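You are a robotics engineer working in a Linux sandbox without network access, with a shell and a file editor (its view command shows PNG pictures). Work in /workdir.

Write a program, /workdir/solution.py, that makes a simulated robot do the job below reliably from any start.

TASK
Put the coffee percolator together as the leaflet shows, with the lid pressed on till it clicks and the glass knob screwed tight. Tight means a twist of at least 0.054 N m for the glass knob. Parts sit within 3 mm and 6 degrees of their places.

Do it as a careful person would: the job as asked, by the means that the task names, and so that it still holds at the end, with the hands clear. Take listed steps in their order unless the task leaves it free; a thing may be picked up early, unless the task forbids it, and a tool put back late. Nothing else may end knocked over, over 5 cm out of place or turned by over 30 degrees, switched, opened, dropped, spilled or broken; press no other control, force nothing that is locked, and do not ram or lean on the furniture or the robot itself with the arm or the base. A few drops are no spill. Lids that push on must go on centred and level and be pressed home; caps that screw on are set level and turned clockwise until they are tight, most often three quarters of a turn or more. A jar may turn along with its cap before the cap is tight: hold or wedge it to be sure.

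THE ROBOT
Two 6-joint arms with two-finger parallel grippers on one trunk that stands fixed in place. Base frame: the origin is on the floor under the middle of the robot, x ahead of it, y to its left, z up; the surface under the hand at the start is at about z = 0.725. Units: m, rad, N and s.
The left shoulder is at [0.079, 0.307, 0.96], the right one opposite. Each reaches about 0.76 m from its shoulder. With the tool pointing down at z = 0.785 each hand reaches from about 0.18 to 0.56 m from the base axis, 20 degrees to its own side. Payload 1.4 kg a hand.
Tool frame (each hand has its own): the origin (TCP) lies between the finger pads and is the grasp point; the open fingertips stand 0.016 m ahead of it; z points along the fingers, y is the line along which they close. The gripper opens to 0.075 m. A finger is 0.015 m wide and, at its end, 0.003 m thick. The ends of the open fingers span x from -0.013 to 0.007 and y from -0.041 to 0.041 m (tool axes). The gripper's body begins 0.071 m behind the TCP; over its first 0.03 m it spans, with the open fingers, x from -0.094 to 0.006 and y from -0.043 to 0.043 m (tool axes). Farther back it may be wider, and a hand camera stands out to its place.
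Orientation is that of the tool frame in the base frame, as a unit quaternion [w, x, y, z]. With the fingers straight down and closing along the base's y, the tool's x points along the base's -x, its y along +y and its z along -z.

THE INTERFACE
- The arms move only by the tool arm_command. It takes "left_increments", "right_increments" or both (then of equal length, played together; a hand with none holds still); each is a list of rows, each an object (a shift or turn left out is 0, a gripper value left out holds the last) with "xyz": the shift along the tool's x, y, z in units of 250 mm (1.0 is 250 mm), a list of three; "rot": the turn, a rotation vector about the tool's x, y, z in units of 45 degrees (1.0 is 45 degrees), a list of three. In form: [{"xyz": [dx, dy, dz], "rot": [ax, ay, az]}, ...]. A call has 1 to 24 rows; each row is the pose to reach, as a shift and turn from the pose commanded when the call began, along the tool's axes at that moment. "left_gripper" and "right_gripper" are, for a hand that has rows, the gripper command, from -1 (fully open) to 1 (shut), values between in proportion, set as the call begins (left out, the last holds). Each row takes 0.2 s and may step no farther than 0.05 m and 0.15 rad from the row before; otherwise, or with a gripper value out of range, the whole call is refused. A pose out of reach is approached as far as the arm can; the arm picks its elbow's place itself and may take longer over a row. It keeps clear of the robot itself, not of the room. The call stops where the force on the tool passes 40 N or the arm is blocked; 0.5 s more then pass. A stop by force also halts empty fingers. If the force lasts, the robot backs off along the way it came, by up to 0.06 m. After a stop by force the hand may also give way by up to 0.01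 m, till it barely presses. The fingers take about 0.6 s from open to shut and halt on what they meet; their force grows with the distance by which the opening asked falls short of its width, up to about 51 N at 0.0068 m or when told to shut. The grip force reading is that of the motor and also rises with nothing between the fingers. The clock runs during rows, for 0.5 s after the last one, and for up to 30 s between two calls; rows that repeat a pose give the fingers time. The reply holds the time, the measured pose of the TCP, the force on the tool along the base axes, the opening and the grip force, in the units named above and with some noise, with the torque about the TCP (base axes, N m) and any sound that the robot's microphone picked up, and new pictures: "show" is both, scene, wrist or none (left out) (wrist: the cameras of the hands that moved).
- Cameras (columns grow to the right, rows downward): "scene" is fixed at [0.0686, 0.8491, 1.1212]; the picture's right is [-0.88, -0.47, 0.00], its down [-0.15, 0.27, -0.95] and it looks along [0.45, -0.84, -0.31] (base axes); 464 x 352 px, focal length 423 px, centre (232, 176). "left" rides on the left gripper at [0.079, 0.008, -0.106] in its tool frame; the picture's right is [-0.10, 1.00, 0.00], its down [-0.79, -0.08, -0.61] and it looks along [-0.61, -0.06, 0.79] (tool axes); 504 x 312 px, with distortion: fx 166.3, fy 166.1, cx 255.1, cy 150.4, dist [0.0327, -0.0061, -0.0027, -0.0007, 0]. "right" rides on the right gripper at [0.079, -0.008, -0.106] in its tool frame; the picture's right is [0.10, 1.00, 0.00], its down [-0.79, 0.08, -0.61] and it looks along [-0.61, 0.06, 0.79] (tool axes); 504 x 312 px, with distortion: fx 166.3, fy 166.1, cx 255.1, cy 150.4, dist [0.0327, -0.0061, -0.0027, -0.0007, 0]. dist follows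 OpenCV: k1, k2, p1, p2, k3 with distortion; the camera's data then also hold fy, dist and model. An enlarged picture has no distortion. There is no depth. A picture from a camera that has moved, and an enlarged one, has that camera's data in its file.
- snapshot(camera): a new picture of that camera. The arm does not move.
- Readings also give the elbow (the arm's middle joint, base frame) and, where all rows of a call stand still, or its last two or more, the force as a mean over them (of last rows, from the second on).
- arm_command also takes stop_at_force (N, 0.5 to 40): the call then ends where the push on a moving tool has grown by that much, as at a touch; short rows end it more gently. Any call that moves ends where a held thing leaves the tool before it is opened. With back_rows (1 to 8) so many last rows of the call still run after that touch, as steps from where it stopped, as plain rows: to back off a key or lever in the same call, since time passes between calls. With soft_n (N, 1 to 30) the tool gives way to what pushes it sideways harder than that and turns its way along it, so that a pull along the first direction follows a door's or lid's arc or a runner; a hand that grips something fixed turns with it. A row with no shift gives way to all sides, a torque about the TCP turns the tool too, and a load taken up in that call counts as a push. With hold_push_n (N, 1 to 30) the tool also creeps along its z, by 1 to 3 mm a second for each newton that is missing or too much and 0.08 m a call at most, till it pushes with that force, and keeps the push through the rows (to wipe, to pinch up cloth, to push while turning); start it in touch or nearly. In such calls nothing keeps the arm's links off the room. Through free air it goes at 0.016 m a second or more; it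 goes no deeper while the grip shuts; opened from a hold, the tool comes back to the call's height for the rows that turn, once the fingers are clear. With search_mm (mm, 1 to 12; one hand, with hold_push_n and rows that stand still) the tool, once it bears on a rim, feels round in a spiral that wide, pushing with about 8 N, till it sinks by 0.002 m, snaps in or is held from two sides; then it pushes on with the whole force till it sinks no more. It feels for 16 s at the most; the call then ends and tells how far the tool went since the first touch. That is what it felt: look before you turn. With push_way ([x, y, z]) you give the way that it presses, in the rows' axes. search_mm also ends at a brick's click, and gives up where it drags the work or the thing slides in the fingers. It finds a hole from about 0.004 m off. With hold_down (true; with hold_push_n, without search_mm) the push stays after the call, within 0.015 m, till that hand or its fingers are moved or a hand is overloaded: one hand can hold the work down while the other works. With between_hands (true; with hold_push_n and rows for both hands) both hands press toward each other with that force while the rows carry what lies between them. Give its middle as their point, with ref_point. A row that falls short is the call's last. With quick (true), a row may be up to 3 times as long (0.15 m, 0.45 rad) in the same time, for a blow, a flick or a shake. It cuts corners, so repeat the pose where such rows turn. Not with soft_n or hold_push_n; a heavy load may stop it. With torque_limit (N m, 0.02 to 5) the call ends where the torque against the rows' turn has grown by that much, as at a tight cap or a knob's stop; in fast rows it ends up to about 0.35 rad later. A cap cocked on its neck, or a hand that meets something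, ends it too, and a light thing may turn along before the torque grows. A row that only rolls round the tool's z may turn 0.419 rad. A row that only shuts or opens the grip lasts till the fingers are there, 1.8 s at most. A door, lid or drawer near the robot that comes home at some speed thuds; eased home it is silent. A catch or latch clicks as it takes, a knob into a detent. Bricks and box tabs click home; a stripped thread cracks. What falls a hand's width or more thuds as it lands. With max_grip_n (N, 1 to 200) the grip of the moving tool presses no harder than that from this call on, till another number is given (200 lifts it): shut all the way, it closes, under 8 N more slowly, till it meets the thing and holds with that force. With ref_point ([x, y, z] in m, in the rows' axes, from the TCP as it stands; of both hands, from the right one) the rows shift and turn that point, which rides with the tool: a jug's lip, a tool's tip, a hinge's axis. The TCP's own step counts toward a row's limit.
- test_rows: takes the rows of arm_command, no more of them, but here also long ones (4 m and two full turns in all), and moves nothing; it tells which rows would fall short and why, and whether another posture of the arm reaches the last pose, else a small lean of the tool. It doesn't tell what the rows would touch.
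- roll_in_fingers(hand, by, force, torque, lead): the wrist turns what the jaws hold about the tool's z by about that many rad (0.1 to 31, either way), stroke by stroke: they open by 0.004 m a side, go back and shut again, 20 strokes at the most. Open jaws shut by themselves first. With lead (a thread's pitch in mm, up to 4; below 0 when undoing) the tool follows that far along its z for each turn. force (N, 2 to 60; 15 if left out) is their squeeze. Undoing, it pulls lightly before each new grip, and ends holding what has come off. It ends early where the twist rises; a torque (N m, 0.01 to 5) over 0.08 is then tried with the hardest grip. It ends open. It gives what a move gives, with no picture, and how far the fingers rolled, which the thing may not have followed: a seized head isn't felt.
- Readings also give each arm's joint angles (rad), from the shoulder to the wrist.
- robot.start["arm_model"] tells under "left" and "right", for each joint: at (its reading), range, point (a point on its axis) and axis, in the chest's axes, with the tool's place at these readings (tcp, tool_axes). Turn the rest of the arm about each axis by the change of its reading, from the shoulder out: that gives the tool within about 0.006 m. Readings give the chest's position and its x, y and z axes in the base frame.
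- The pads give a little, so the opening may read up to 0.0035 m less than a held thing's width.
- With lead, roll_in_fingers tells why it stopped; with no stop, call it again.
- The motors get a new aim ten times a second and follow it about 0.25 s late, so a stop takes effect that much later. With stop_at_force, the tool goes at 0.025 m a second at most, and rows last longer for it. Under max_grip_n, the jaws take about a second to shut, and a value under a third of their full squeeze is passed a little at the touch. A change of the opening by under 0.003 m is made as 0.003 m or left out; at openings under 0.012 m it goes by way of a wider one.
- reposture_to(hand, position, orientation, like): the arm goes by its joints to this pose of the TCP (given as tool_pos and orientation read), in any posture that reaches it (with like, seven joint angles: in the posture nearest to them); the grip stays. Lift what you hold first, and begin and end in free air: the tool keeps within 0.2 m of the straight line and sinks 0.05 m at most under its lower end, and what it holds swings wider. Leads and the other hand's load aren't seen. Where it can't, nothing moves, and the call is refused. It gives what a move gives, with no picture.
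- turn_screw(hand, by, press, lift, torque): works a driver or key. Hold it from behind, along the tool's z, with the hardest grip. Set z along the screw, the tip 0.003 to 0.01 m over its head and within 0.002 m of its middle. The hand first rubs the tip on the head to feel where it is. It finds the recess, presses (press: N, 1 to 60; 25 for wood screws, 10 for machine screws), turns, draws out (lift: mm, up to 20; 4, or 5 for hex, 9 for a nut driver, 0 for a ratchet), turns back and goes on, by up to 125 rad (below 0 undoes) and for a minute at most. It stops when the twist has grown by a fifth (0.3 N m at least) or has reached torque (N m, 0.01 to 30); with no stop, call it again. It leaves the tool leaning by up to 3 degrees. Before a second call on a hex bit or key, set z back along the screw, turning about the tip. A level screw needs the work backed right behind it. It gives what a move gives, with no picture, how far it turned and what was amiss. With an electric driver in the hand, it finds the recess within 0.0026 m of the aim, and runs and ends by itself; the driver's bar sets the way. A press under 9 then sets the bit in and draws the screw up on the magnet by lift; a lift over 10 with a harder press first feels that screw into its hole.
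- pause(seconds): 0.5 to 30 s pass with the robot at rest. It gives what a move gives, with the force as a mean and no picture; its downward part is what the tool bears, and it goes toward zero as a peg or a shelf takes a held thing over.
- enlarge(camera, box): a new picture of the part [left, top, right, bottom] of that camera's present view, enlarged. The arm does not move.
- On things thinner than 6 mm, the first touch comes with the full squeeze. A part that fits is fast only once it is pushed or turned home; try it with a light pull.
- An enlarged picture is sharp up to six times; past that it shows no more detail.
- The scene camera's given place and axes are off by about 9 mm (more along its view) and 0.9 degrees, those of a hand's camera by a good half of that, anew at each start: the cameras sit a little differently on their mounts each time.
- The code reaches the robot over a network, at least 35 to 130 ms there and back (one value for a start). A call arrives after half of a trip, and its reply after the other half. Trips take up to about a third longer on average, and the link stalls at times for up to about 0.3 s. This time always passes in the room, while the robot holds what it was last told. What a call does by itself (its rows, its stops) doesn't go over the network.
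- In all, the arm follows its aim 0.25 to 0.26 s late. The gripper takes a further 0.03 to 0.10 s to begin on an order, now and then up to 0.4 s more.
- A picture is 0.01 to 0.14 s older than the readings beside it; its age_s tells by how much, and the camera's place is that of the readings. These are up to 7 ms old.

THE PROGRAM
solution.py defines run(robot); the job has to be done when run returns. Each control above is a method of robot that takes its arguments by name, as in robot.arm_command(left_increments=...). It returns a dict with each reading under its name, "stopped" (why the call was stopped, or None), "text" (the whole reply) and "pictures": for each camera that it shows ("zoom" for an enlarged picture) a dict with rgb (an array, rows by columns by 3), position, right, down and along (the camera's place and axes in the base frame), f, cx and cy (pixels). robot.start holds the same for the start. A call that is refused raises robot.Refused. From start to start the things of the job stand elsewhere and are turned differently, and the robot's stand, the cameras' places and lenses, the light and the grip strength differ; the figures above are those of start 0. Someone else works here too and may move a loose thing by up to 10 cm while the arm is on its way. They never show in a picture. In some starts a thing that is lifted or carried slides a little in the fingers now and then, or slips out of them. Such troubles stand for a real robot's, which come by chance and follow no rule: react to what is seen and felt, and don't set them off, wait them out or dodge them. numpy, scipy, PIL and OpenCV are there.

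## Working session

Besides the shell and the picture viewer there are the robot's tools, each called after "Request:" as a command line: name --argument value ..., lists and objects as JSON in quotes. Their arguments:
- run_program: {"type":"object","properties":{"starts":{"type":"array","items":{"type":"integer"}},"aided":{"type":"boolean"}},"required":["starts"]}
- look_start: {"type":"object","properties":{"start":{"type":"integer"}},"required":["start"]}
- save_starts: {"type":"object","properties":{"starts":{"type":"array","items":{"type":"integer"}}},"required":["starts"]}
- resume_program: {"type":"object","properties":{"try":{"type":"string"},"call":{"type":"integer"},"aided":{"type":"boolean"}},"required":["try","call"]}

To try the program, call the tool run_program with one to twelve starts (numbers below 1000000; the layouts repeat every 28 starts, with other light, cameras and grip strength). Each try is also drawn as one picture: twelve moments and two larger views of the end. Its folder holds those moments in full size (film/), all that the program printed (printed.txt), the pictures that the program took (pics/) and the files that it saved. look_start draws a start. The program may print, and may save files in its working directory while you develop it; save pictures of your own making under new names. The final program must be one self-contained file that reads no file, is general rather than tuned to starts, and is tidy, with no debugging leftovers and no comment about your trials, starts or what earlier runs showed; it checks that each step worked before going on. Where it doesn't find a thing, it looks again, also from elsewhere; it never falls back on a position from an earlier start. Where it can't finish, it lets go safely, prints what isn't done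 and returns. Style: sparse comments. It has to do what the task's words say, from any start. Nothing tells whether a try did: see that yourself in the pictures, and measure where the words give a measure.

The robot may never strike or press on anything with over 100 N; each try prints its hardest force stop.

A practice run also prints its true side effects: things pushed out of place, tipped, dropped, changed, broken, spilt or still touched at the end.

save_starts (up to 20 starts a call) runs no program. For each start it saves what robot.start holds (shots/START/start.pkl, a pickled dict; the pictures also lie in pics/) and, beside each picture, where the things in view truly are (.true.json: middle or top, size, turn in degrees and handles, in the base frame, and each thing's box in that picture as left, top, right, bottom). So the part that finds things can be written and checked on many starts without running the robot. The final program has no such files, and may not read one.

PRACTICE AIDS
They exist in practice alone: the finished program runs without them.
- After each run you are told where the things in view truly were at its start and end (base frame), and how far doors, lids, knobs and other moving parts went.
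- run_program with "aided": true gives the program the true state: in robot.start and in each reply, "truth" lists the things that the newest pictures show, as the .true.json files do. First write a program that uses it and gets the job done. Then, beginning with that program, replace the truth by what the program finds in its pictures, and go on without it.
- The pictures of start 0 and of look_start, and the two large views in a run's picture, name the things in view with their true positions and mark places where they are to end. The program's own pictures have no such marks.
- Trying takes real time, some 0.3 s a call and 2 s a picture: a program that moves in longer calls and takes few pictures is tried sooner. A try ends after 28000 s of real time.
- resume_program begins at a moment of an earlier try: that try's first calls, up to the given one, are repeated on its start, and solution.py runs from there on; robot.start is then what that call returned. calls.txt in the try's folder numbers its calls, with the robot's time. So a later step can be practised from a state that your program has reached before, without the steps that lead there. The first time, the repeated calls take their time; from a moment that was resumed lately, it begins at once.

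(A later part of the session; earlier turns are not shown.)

```bash
cd /workdir; cat runs/011_start5/notes.txt | cut -c1-220
```

```text
[36 31s] mount 0.6735
[36 32s] mount 0.7495
[36 38s] calibration 0.0013
===== stem
[40 46s] #1 sight left pump stem sc 0.88 d [ 5.  -3.1 -5.8] da 0.5 tilt 0.5
[40 46s] plan left 0 20 None
[44 49s] #2 sight left pump stem sc 0.91 d [ 0.3 -1.4  1.1] da 0.2 tilt 0.6
[47 52s] #3 sight left pump stem sc 0.92 d [-0.1  1.  -0.9] da 0.1 tilt 0.7
[52 55s] gripped 0.0078 56.4 [-0.5542 -0.1634 -1.0591]
[54 57s] #4 held left pump stem sc 0.89 d [1.  0.1 1.3] da 0.3 tilt 0.5
[58 66s] #5 pot left pot sc 0.83 d [3.5 2.  1. ] da 0.7 tilt 0.7
[59 68s] #6 pot right pot sc 0.76 d [-9.9 -4.8 -3.4] da 1.1 tilt 1.1
[59 68s] #7 held left pump stem sc 0.86 d [-0.1 -0.2  0.3] da 0.1 tilt 0.4
[62 72s] #8 pot left pot sc 0.83 d [ 0.3 -0.2  0.3] da 0.1 tilt 0.1
[62 72s] aim [-0.0603  0.286  -0.4203] 0.1675
[65 76s] #9 pot left pot sc 0.86 d [0.7 0.9 0.9] da 0.6 tilt 0.6
[65 76s] aim [ 0.0485 -1.7923 -1.952 ] 0.8338
[67 78s] #10 pot left pot sc 0.82 d [-0.2  0.   0.5] da 0.1 tilt 0.1
[67 78s] aim [ 0.4441 -0.7378 -0.3166] 0.209
[69 80s] #11 pot left pot sc 0.82 d [ 0.1 -0.  -0.4] da 0.1 tilt 0.1
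[69 80s] aim [ 0.1522 -0.87    0.3912] 0.2995
[71 82s] #12 pot left pot sc 0.84 d [-0.2 -1.7 -0.1] da 0.0 tilt 0.0
[71 82s] aim [ 0.9599  1.8465 -0.1273] 0.2623
[73 84s] #13 pot left pot sc 0.84 d [0.3 0.7 0.5] da 0.1 tilt 0.1
[73 84s] aim [-2.4505 -0.4295 -0.8088] 0.1875
[75 86s] #14 pot left pot sc 0.82 d [-0.   1.3 -0.4] da 0.1 tilt 0.1
[75 86s] aim [ 1.0803 -1.8897  1.0702] 0.2389
[76 88s] lower 0.006 None [-1.0061  1.6735  0.3685] [0.1, -0.2, 0.3]
[77 89s] press 2  [0.4383 0.1679 0.859 ] [1.4, -0.5, 5.0] None
foot [ 0.3842 -0.389   4.3768]
[78 90s] #15 pot left pot sc 0.83 d [-0.  -0.4 -0.4] da 0.1 tilt 0.1
[79 91s] #16 pot right pot sc 0.81 d [-1.2 -1.4  0.6] da 0.1 tilt 0.1
[83 96s] #17 pot left pot sc 0.79 d [-1.2 -1.1 -0.1] da 0.6 tilt 0.6
   TRUTH stem [-2.  3.] [  4. 146.] tilt 0 yaw -69.0 pot [0.437, 0.166, 0.792] -78.0 0
===== spring
[88 102s] #18 sight left spring sc 0.80 d [3.6 2.8 1. ] da 2.9 tilt 2.9
[88 102s] plan left 0 20 None
[92 105s] #19 sight left spring sc 0.83 d [0.4 0.6 0.4] da 1.8 tilt 4.0
[94 106s] #20 sight left spring sc 0.88 d [ 0.7 -1.6  0.2] da 3.1 tilt 1.8
[99 110s] gripped 0.0139 55.7 [-0.4998  0.9738  0.6147]
[101 112s] #21 held left spring sc 0.92 d [-0.4 -0.6  0.3] da 1.7 tilt 2.2
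[105 121s] #22 pot left pot sc 0.76 d [ 0.9  1.6 -1.3] da 0.5 tilt 0.5
[106 123s] #23 pot right pot sc 0.83 d [-10.4  -6.6  -2.5] da 1.0 tilt 1.0
[106 123s] #24 held left spring sc 0.76 d [ 1.   0.  -2.6] da 0.3 tilt 0.7
[106 123s] #25 stem  pump stem sc 0.67 d [-0.5  0.2  1.5] da 0.0 tilt 0.0
[109 127s] #26 pot left pot sc 0.78 d [-0.  -1.5  0.3] da 0.1 tilt 0.1
[109 127s] aim [ 1.5858  1.2181 -0.5487] 0.2308
[111 129s] #27 pot left pot sc 0.78 d [ 0.1 -0.1  0.4] da 0.1 tilt 0.1
[111 129s] aim [-0.462   0.328  -1.7869] 0.4555
[113 131s] #28 pot left pot sc 0.78 d [-0.2  0.1 -0.1] da 0.1 tilt 0.1
[113 131s] aim [ 0.1989 -0.3113  0.0419] 0.1905
[114 132s] lower 0.1415 None [0.5247 0.5013 1.7624] [-0.3, -0.5, -0.2]
[115 133s] #29 pot left pot sc 0.78 d [ 0.2  1.1 -0.2] da 0.1 tilt 0.1
[116 135s] #30 pot right pot sc 0.83 d [-0.2  0.3  0.1] da 0.0 tilt 0.0
[117 136s] lower 0.1315 None [-0.0963 -0.4369  1.2926] [-0.4, 0.2, 0.7]
[118 138s] lower 0.082 None [-0.0699 -1.3557  0.0183] [2.9, -0.6, 0.0]
foot [-0.3638 -2.1665 82.0295]
[119 139s] #31 pot left pot sc 0.79 d [ 0.2 -1.6 -0.4] da 0.1 tilt 0.1
[120 140s] #32 pot right pot sc 0.80 d [-0.2  1.7 -0.1] da 0.2 tilt 0.2
[124 145s] #33 pot left pot sc 0.76 d [-0.6  0.2 -0.1] da 0.6 tilt 0.6
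   TRUTH spring [-1.  4.] [65. 81.] tilt 0 yaw 54.0 pot [0.437, 0.166, 0.792] -78.0 0
===== basket
[129 151s] #34 sight left basket sc 0.89 d [ 5.8 -3.5  2.2] da 0.2 tilt 0.2
[129 151s] plan left 0 20 None
[133 155s] #35 sight left basket sc 0.86 d [ 0.5 -0.3  0.4] da 0.2 tilt 0.4
[136 157s] #36 sight left basket sc 0.81 d [ 0.7 -0.1 -0.7] da 0.1 tilt 0.3
[141 160s] gripped 0.0139 55.7 [-0.0913  0.3643 -0.3204]
[143 163s] #37 held left basket sc 0.80 d [0.  0.1 0.6] da 0.1 tilt 0.5
[147 173s] #38 pot left pot sc 0.75 d [ 0.7  0.5 -1.9] da 0.3 tilt 0.3
[148 174s] #39 pot right pot sc 0.74 d [-10.9  -5.2  -2.9] da 1.1 tilt 1.1
[148 175s] #40 held left basket sc 0.67 d [ 0.6 -0.6 -0.4] da 0.1 tilt 0.6
[148 175s] #41 stem  pump stem sc 0.71 d [-0.1 -0.3  0.1] da 0.6 tilt 0.6
[151 179s] #42 pot left pot sc 0.75 d [-0.1  0.6  0.4] da 0.6 tilt 0.6
[151 179s] aim [-0.0293 -1.1613  0.5918] 0.7606
[153 181s] #43 pot left pot sc 0.76 d [-0.2  0.   0.2] da 0.1 tilt 0.1
[153 181s] aim [ 1.6478 -0.3688  0.3232] 0.3337
[155 183s] #44 pot left pot sc 0.75 d [-0.  -0.8  0. ] da 0.1 tilt 0.1
[155 183s] aim [ 0.374  -0.206  -0.4217] 0.3166
[156 184s] lower 0.1417 None [0.3667 1.6017 0.9459] [-1.1, -0.2, -1.7]
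[157 185s] #45 pot left pot sc 0.76 d [-0.5  1.4  0.2] da 0.2 tilt 0.2
[158 187s] #46 pot right pot sc 0.80 d [ 0.7 -1.5  0.2] da 0.1 tilt 0.1
[159 188s] lower 0.1317 None [ 0.1446 -0.6534 -0.3017] [0.1, 0.0, 1.2]
[160 190s] lower 0.083 None [ 0.0914 -0.2023  1.538 ] [0.4, -0.8, 0.1]
[161 192s] press 2  [0.438  0.1681 0.8399] [-0.6, -0.4, 2.0] None
foot [ 0.214  -0.644  80.3465]
[162 193s] #47 pot left pot sc 0.82 d [ 1.2 -1.  -0.2] da 0.2 tilt 0.2
[163 194s] #48 pot right pot sc 0.80 d [-1.3  1.1  0.1] da 0.1 tilt 0.1
[167 200s] #49 pot left pot sc 0.78 d [-1.6 -0.3  0.1] da 0.5 tilt 0.5
   TRUTH basket [-2.  3.] [ 81. 121.] tilt 0 yaw -41.0 pot [0.437, 0.166, 0.792] -78.0 0
===== disc
[172 206s] #50 sight left filter disc sc 0.89 d [ 4.7  2.2 -0.7] da 0.4 tilt 0.4
[172 206s] plan left 0 20 None
[176 210s] #51 sight left filter disc sc 0.84 d [ 0.3 -0.4  0.1] da 0.0 tilt 0.4
[178 211s] #52 sight left filter disc sc 0.72 d [ 0.3 -0.5 -0.5] da 0.1 tilt 0.4
[183 215s] gripped 0.0232 56.5 [ 0.7193 -0.5842  1.5122]
[185 217s] #53 held left filter disc sc 0.70 d [-0.7 -0.9 -0.9] da 0.1 tilt 0.5
[189 226s] #54 pot left pot sc 0.76 d [0.6 1.4 1.6] da 0.5 tilt 0.5
[190 227s] #55 pot right pot sc 0.78 d [-10.3  -6.5  -2.6] da 1.1 tilt 1.1
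[190 228s] #56 held left filter disc sc 0.79 d [ 0.1 -0.5 -0. ] da 0.9 tilt 0.9
[190 228s] #57 stem  pump stem sc 0.68 d [ 0.   0.  -0.3] da 0.4 tilt 0.2
[193 232s] #58 pot left pot sc 0.78 d [ 0.3 -0.1  0.1] da 0.1 tilt 0.1
[193 232s] aim [0.2895 0.2834 0.8059] 0.1614
[194 233s] lower 0.1413 None [-0.0352  0.8971  1.406 ] [-0.4, -1.2, -0.1]
[195 234s] #59 pot left pot sc 0.76 d [0.1 0.  0.1] da 0.1 tilt 0.1
[196 235s] #60 pot right pot sc 0.82 d [-0.5 -0.1  0.1] da 0.0 tilt 0.0
[197 236s] lower 0.1313 None [-0.8833 -0.4276  0.0162] [-1.5, 0.6, 1.2]
[198 238s] lower 0.092 None [ 0.7143 -0.0686 -0.798 ] [0.3, 1.0, 0.9]
foot [-0.5516  0.8372 91.2107]
[199 239s] #61 pot left pot sc 0.81 d [ 0.6 -0.9 -0.1] da 0.0 tilt 0.0
[200 241s] #62 pot right pot sc 0.80 d [-0.6  1.2 -0.2] da 0.1 tilt 0.1
[204 246s] #63 pot left pot sc 0.78 d [-1.8 -0.6 -0.4] da 0.5 tilt 0.5
   TRUTH disc [-2.  4.] [84. 95.] tilt 0 yaw -21.0 pot [0.437, 0.166, 0.792] -78.0 0
===== plate
[209 252s] #64 sight left spreader plate sc 0.78 d [ 5.3 -6.8  1.8] da 0.6 tilt 0.6
[209 252s] plan left 0 20 None
[212 255s] #65 sight left spreader plate sc 0.78 d [ 0.7  1.2 -0. ] da 0.3 tilt 0.9
[215 257s] #66 sight left spreader plate sc 0.71 d [-0.4  1.  -0. ] da 0.1 tilt 0.9
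[218 259s] gripped 0.0175 56.0 [ 0.5412 -0.2764  0.246 ]
[220 261s] #67 held left spreader plate sc 0.72 d [ 0.2  0.3 -0.1] da 0.2 tilt 0.7
[224 271s] #68 pot left pot sc 0.76 d [ 1.   1.5 -1.3] da 0.7 tilt 0.7
[225 272s] #69 pot right pot sc 0.75 d [-10.8  -6.5  -2.7] da 1.1 tilt 1.1
[225 273s] #70 held left spreader plate sc 0.73 d [ 1.6 -0.8 -0.1] da 1.6 tilt 0.5
[225 273s] #71 stem  pump stem sc 0.72 d [-0.  -0.2  0.1] da 0.4 tilt 0.6
[228 277s] #72 pot left pot sc 0.74 d [-0.2 -0.5  0.5] da 0.1 tilt 0.1
[228 277s] aim [ 0.8022  1.4266 -0.94  ] 0.2802
[230 279s] #73 pot left pot sc 0.73 d [ 0.1 -0.8  0.2] da 0.1 tilt 0.1
[230 279s] aim [ 0.0339  1.1491 -0.6135] 0.1125
[232 281s] #74 pot left pot sc 0.74 d [ 0.2 -0.6  0.2] da 0.0 tilt 0.0
[232 281s] aim [ 0.4137  1.1239 -0.2186] 0.1058
[234 283s] #75 pot left pot sc 0.74 d [-0.2 -0.  -0.3] da 0.0 tilt 0.0
[234 283s] aim [0.3164 0.6972 0.3323] 0.0604
[236 285s] #76 pot left pot sc 0.73 d [-0.5 -0.8  0.3] da 0.2 tilt 0.2
[236 285s] aim [-0.2814  0.4076 -0.2102] 0.0296
[237 286s] lower 0.1415 None [ 0.3506 -0.102   1.0144] [0.1, 0.7, 0.1]
[238 288s] #77 pot left pot sc 0.75 d [ 0.7  1.1 -0.6] da 0.2 tilt 0.2
[239 289s] #78 pot right pot sc 0.78 d [-0.2  1.6 -0.1] da 0.1 tilt 0.1
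[240 291s] lower 0.1315 None [ 0.6943 -0.6469 -1.1917] [0.4, 0.8, 0.0]
[241 293s] lower 0.118 None [ 0.1566 -0.1391  1.2963] [-1.0, -0.2, 0.9]
[242 296s] press 2  [0.4363 0.1668 0.8671] [1.7, 0.6, 2.0] None
foot [  0.0037  -1.213  115.3061]
[243 298s] #79 pot left pot sc 0.79 d [ 0.2 -0.6  0.2] da 0.3 tilt 0.3
[244 299s] #80 pot right pot sc 0.65 d [-0.7 -1.2  0.3] da 1.1 tilt 1.1
[248 304s] #81 pot left pot sc 0.78 d [-0.9  0.9 -0.3] da 0.4 tilt 0.4
   TRUTH plate [-2.  2.] [115. 133.] tilt 0 yaw 107.0 pot [0.437, 0.166, 0.792] -78.0 0
```

```bash
cd /workdir; ls; wc -l src/*.py x_*.py
```

```text
__pycache__
build.sh
core.py
fin.pkl
mont.py
parts.pkl
pics
runs
shots
solution.py
src
start0
tr.py
v
x_ba.py
x_ba2.py
x_ba3.py
x_collect.py
x_data.py
x_dev.py
x_dim.py
x_e1.py
x_fin.py
x_hys.py
x_lib.py
x_run.py
x_side.py
x_t1.py
x_t2.py
x_t3.py
x_t4.py
x_t5.py
x_t6.py
x_t7.py
x_t8.py
  154 src/a_base.py
  181 src/b_view.py
  218 src/c1_fit.py
   43 src/c1b_mount.py
   31 src/c2_parts.py
  137 src/d_arm.py
  308 src/e_world.py
  231 src/g_job.py
   48 x_ba.py
   43 x_ba2.py
   40 x_ba3.py
   37 x_collect.py
   29 x_data.py
   23 x_dev.py
   54 x_dim.py
   18 x_e1.py
   63 x_fin.py
   20 x_hys.py
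   95 x_lib.py
   31 x_run.py
   12 x_side.py
   10 x_t1.py
   14 x_t2.py
   16 x_t3.py
   12 x_t4.py
   11 x_t5.py
   12 x_t6.py
    8 x_t7.py
   21 x_t8.py
 1920 total
```

```bash
cd /workdir; cat src/a_base.py src/b_view.py
```

```text
"""Assemble a coffee percolator: stem, spring, basket, filter disc, spreader plate, lid, knob."""
from collections import namedtuple

import cv2
import numpy as np
from scipy.linalg import block_diag
from scipy.spatial.transform import Rotation

cv2.setNumThreads(1)
MM = 1e-3
TABLE = 0.725
BOARD = TABLE + 8 * MM
UP = np.array([0.0, 0.0, 1.0])
HANDS = ("left", "right")
TIP = np.array([0.0, 0.0, 0.016])

Pose = namedtuple("Pose", "p R")
STILL = Pose(np.zeros(3), np.eye(3))


class Trouble(Exception):
    """A step did not work."""


# ---------------------------------------------------------------- geometry

def norm(v):
    return np.linalg.norm(v, axis=-1)


def unit(v):
    return v / np.maximum(norm(v), 1e-12)[..., None]


def turn(rotvec):
    return Rotation.from_rotvec(rotvec).as_matrix()


def rotvec(R):
    return Rotation.from_matrix(R).as_rotvec()


def angle(a, b):
    return np.degrees(np.arctan2(norm(np.cross(a, b)), np.sum(a * b, -1)))


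def swing(a, b):
    """The least rotation that takes direction a to direction b."""
    side = np.cross(a, b)
    return turn((unit(side) if norm(side) > 1e-9 else np.array([1.0, 0, 0])) * np.radians(angle(a, b)))


def level(way):
    return np.stack([np.cos(way), np.sin(way), 0 * way], -1)


def compose(a, b):
    return Pose(a.p + b.p @ a.R.T, a.R @ b.R)


def invert(a):
    return Pose(-a.p @ a.R, a.R.T)


def shifted(a, by):
    return Pose(a.p + by, a.R)


def tool_axes(way, pitch, roll=0.0):
    """Fingers down, leaning by pitch (degrees) toward this way (rad)."""
    return (turn(np.multiply.outer(way, UP)) @ turn(np.multiply.outer(np.radians(180 - pitch), [0, 1, 0]))
            @ turn(UP * np.radians(roll)))


def combinations(*values):
    return [v.ravel() for v in np.meshgrid(*values, indexing="ij")]


# ---------------------------------------------------------------- kinematics

SHOULDER = {"left": np.array([0.06, 0.3, 0.96]), "right": np.array([0.06, -0.3, 0.96])}
OFFSET, UPPER, FORE, CRANK, WRIST = 0.02, 0.264, 0.2522, 0.2402, 0.074
HAND = np.array([0.0443, 0.0, 0.1662])
LOW = np.array([-1.7, -1.2, 0.55, -1.536, 0.1, -2.059])
HIGH = np.array([1.7, 2.059, 2.8, 1.536, 3.04, 2.059])


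def heading(hand, p):
    return np.arctan2(p[1] - SHOULDER[hand][1], p[0] - SHOULDER[hand][0])


def forward(hand, q):
    out, side = np.array([np.cos(q[0]), np.sin(q[0]), 0]), np.array([-np.sin(q[0]), np.cos(q[0]), 0])
    upper, fore, wrist = (out * np.sin(t) + UP * np.cos(t) for t in (q[1], q[1] + q[2] - CRANK, q[1] + q[2] + q[3]))
    z = wrist * np.sin(q[4]) - side * np.cos(q[4])
    x = np.cross(side, wrist)
    x = x * np.cos(q[5]) + np.cross(z, x) * np.sin(q[5])
    R = np.stack([x, np.cross(z, x), z], 1)
    return Pose(SHOULDER[hand] + OFFSET * out + UPPER * upper + FORE * fore + WRIST * wrist + R @ HAND, R)


def inverse(hand, pose):
    """Joint angles for one pose or a stack of poses; out of reach, the elbow comes out straight."""
    p, R = pose
    w, z = p - R @ HAND - SHOULDER[hand], R[..., 2]
    yaw = np.arctan2(w[..., 1], w[..., 0])
    out = np.stack([np.cos(yaw), np.sin(yaw), 0 * yaw], -1)
    side = np.cross(UP, out)
    t = np.arctan2(np.sum(z * out, -1), z[..., 2]) % (2 * np.pi)
    r, h = np.sum(w * out, -1) - OFFSET - WRIST * np.sin(t), w[..., 2] - WRIST * np.cos(t)
    bend = np.arccos(np.clip((r * r + h * h - UPPER ** 2 - FORE ** 2) / (2 * UPPER * FORE), -1, 1))
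    lift = np.arctan2(r, h) - np.arctan2(FORE * np.sin(bend), UPPER + FORE * np.cos(bend))
    x = unit(np.cross(side, z))
    roll = np.arctan2(np.sum(np.cross(x, R[..., 0]) * z, -1), np.sum(x * R[..., 0], -1))
    across = np.arccos(np.clip(-np.sum(z * side, -1), -1, 1))
    return np.stack([yaw, lift, bend + CRANK, t - lift - bend - CRANK, across, roll], -1)


def joint_margin(q):
    return np.minimum(q - LOW, HIGH - q).min(-1)


def sag(q):
    """Lever arms of the hand's weight about the three pitch joints."""
    wrist = 0.12 * np.sin(q[..., 1] + q[..., 2] + q[..., 3])
    elbow = wrist + FORE * np.sin(q[..., 1] + q[..., 2] - CRANK)
    return np.stack([0 * wrist, elbow + UPPER * np.sin(q[..., 1]), elbow, wrist, 0 * wrist, 0 * wrist], -1)


class Calibration:
    """How one arm and its camera truly lie: joint offsets, sag, the camera's turn and shift on its mount."""
    MEAN = np.r_[np.zeros(6), 0.04, 0.025, 0.06, np.zeros(6)]
    SPREAD = np.r_[0.02, 0.015, 0.015, 0.04, 0.03, 0.03, [0.015] * 3, [0.006] * 3, [0.005] * 3]

    def __init__(self, hand, mount):
        self.hand, self.given_mount, self.values = hand, mount, self.MEAN.copy()
        self.local = STILL  # what is left over near the present place of work

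    def error(self, q):
        return self.values[:6] + np.r_[0, self.values[6:9], 0, 0] * sag(q)

    def true(self, read):
        q = inverse(self.hand, read)
        rest = compose(invert(forward(self.hand, q)), read)
        return compose(self.local, compose(forward(self.hand, q + self.error(q)), rest))

    def joints(self, true):
        q = inverse(self.hand, compose(invert(self.local), true))
        return q - self.error(q - self.error(q))

    def mount(self):
        """The camera in the tool frame; its turn is taken about the fingertips, which it sees."""
        R = turn(self.values[9:12])
        return compose(Pose(self.values[12:] + TIP - R @ TIP, R), self.given_mount)


# ---------------------------------------------------------------- pictures

def camera_pose(picture):
    u, _, v = np.linalg.svd(np.stack([picture[k] for k in ("right", "down", "along")], 1))
    return Pose(np.array(picture["position"], float), u @ v)


class View:
    """A hand camera's picture, placed by the arm's calibration."""

    def __init__(self, picture, calibration, gap):
        self.rgb, self.calibration, self.gap = picture["rgb"], calibration, gap
        self.f = np.array([picture["f"], picture.get("fy", picture["f"])])
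        self.centre = np.array([picture["cx"], picture["cy"]]) - 0.5
        self.dist = picture.get("dist")
        self.size = np.array(self.rgb.shape[1::-1])
        self.read = compose(camera_pose(picture), invert(calibration.given_mount))
        self.smoothed = {}
        self.other_hand = None
        self.place()

    def place(self):
        self.tool = self.calibration.true(self.read)
        self.p, self.R = compose(self.tool, self.calibration.mount())

    def move(self, motion):
        self.tool = compose(motion, self.tool)
        self.p, self.R = compose(motion, Pose(self.p, self.R))

    def project(self, points):
        c = (points - self.p) @ self.R
        xy = np.clip(c[..., :2] / np.maximum(c[..., 2:], 1e-4), -2.2, 2.2)
        if self.dist is not None:
            k1, k2, p1, p2, _ = self.dist
            x, y = xy[..., 0], xy[..., 1]
            r = x * x + y * y
            g = 1 + k1 * r + k2 * r * r
            xy = np.stack([x * g + 2 * p1 * x * y + p2 * (r + 2 * x * x),
                           y * g + p1 * (r + 2 * y * y) + 2 * p2 * x * y], -1)
        return xy * self.f + self.centre

    def contains(self, uv, margin=2):
        return ((uv >= margin) & (uv < self.size - 1 - margin)).all(-1)

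    def pixel(self, point):
        """The width that one pixel covers at this point."""
        return (point - self.p) @ self.R[:, 2] / self.f[0]

    def tones(self, sigma):
        sigma = round(sigma, 1)
        if sigma not in self.smoothed:
            self.smoothed = dict(list(self.smoothed.items())[-4:])
            self.smoothed[sigma] = cv2.GaussianBlur(np.log(self.rgb.astype(np.float32) + 20), (0, 0), sigma)
        return self.smoothed[sigma]

    def unblocked(self):
        """A mask of the pixels that the hand does not cover."""
        mask = np.full(self.rgb.shape[:2], 255, np.uint8)
        for piece in hand_pieces(self.gap):
            uv = self.project(self.tool.p + piece @ self.tool.R.T)
            cv2.fillConvexPoly(mask, cv2.convexHull(uv.astype(np.int32)), 0)
        return cv2.erode(mask, np.ones((9, 9), np.uint8), borderValue=0)


def sample(image, uv, mode=cv2.INTER_LINEAR):
    uv = uv.astype(np.float32)
    return cv2.remap(image, uv[..., 0], uv[..., 1], mode)


# Sections through a finger: place along the tool's z, far edge, near edge, thickness.
FINGER = MM * np.array([[16, -8, 6, 3], [-14, -37, 6, 8], [-40, -62, 7, 17], [-60, -96, 7, 23], [-71, -96, 7, 23]])


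def hand_pieces(gap):
    """The fingers and the gripper's body as convex pieces in the tool frame."""
    pieces = [np.array([[x, side * (gap / 2 + y), z] for z, far, near, thick in FINGER[k:k + 2]
                        for x in (far, near) for y in (0, thick)])
              for side in (-1, 1) for k in range(len(FINGER) - 1)]
    return pieces + [np.array([[x, y, z] for x in (-0.094, 0.008) for y in (-0.05, 0.05) for z in (-0.068, -0.13)])]


class Map:
    """A level grid onto which pictures are laid."""

    def __init__(self, low, high, step):
        self.low, self.step = np.array(low), step
        self.xy = np.stack(np.meshgrid(*(np.arange(a, b, step) for a, b in zip(low, high)), indexing="ij"), -1)

    def points(self, z):
        return np.dstack([self.xy, np.full(self.xy.shape[:2], z)])

    def lay(self, view, z):
        uv = view.project(self.points(z))
        return sample(view.rgb, uv, cv2.INTER_CUBIC), sample(view.unblocked(), uv, cv2.INTER_NEAREST) > 0

    def mosaic(self, views):
        """The median of the views' tones at the height of the boards, and where there is any."""
        layers = []
        for view in views:
            rgb, seen = self.lay(view, BOARD)
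            seen &= norm(self.points(BOARD) - view.p) < 0.55
            layers.append(np.where(seen[..., None], np.log(rgb.astype(np.float32) + 20), np.inf))
        layers = np.sort(layers, 0)
        count = np.isfinite(layers).sum(0, keepdims=True)
        tones = sum(np.take_along_axis(layers, np.maximum(k, 0), 0)[0] for k in ((count - 1) // 2, count // 2)) / 2
        return np.where(count[0] > 0, tones, 3).astype(np.float32), count[0, ..., 0] > 0

    def pick(self, layer, points):
        cell = np.clip((points[..., :2] - self.low) / self.step + 0.5, 0, np.array(layer.shape[:2]) - 1).astype(int)
        return layer[cell[..., 0], cell[..., 1]]

    def place(self, columns_rows):
        return self.low + np.asarray(columns_rows)[..., ::-1] * self.step


# ---------------------------------------------------------------- calibration from the table's texture

def table_features(view):
    grid = Map(view.p[:2] - [0.25, 0.45], view.p[:2] + [0.5, 0.45], 1.2 * MM)
    rgb, seen = grid.lay(view, TABLE)
    seen &= norm(grid.points(TABLE) - view.p) < 0.6
    grey = cv2.cvtColor(rgb, cv2.COLOR_RGB2GRAY)
    grey = cv2.convertScaleAbs(grey, alpha=120 / max(np.median(grey[seen]), 10))
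    keys, marks = cv2.SIFT_create(900, contrastThreshold=0.008, edgeThreshold=15).detectAndCompute(
        grey, cv2.erode(seen.astype(np.uint8), np.ones((9, 9), np.uint8)))
    if len(keys) < 12:
        return None
    xy = grid.place([k.pt for k in keys])
    return xy, unit((np.c_[xy, np.full(len(xy), TABLE)] - view.p) @ view.R), marks


def match_features(a, b):
    pairs = np.array([(m.queryIdx, m.trainIdx) for m, n in cv2.BFMatcher().knnMatch(a[2], b[2], k=2)
                      if m.distance < 0.8 * n.distance and norm(a[0][m.queryIdx] - b[0][m.trainIdx]) < 0.08])
    if len(pairs) < 12:
        return []
    _, good = cv2.findHomography(a[0][pairs[:, 0]], b[0][pairs[:, 1]], cv2.RANSAC, 3 * MM)
    if good is None or good.sum() < 12:
        return []
    pairs = pairs[good[:, 0] > 0]
    return [(a[1][i], b[1][j]) for i, j in pairs[::len(pairs) // 50 + 1]]


def calibrate(views, calibrations):
    """Set the arms' errors so that all pictures agree on the table top. Returns the misfit that is left."""
    features = [table_features(v) for v in views]
    matches = [(i, j, a, b) for i in range(len(views)) for j in range(i) if features[i] and features[j]
               for a, b in match_features(features[i], features[j])]
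    if len(matches) < 200:
        return np.inf
    first, second, ray_a, ray_b = (np.array(column) for column in zip(*matches))
    mean, spread = np.array([c.values for c in calibrations]), np.tile(Calibration.SPREAD, (len(calibrations), 1))
    spread[:, 9:] = [0.003] * 3 + [0.2 * MM] * 3

    def misfit(x):
        for c, values in zip(calibrations, mean + spread * x.reshape(mean.shape)):
            c.values = values
        for v in views:
            v.place()
        p, R = np.array([v.p for v in views]), np.array([v.R for v in views])
        spots, ranges = [], 0
        for index, ray in ((first, ray_a), (second, ray_b)):
            d = np.einsum("nij,nj->ni", R[index], ray)
            t = (TABLE - p[index, 2]) / d[:, 2]
            spots.append((p[index] + d * t[:, None])[:, :2])
            ranges = ranges + t
        slip = (spots[0] - spots[1]) * (0.7 / ranges)[:, None] / MM
        # A feature above the table slips along this way only, so the two ways are weighed apart.
        way = unit((p[first, :2] - spots[0]) / (p[first, 2:] - TABLE) - (p[second, :2] - spots[0]) / (p[second, 2:] - TABLE))
        return np.r_[np.sum(slip * way, 1), slip[:, 0] * way[:, 1] - slip[:, 1] * way[:, 0]]

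    x = np.zeros(mean.size)
    for k in range(14):
        r = misfit(x)
        if k % 4 == 0:
            J = np.stack([(misfit(x + 0.01 * e) - r) / 0.01 for e in np.eye(len(x))], 1)
        w = 0.03 / (1 + (r / max(0.7, 20 * 0.65 ** k)) ** 2)
        x -= np.linalg.solve(J.T @ (J * w[:, None]) + np.eye(len(x)), J.T @ (w * r) + x)
    return np.median(np.abs(misfit(x))) * MM
```

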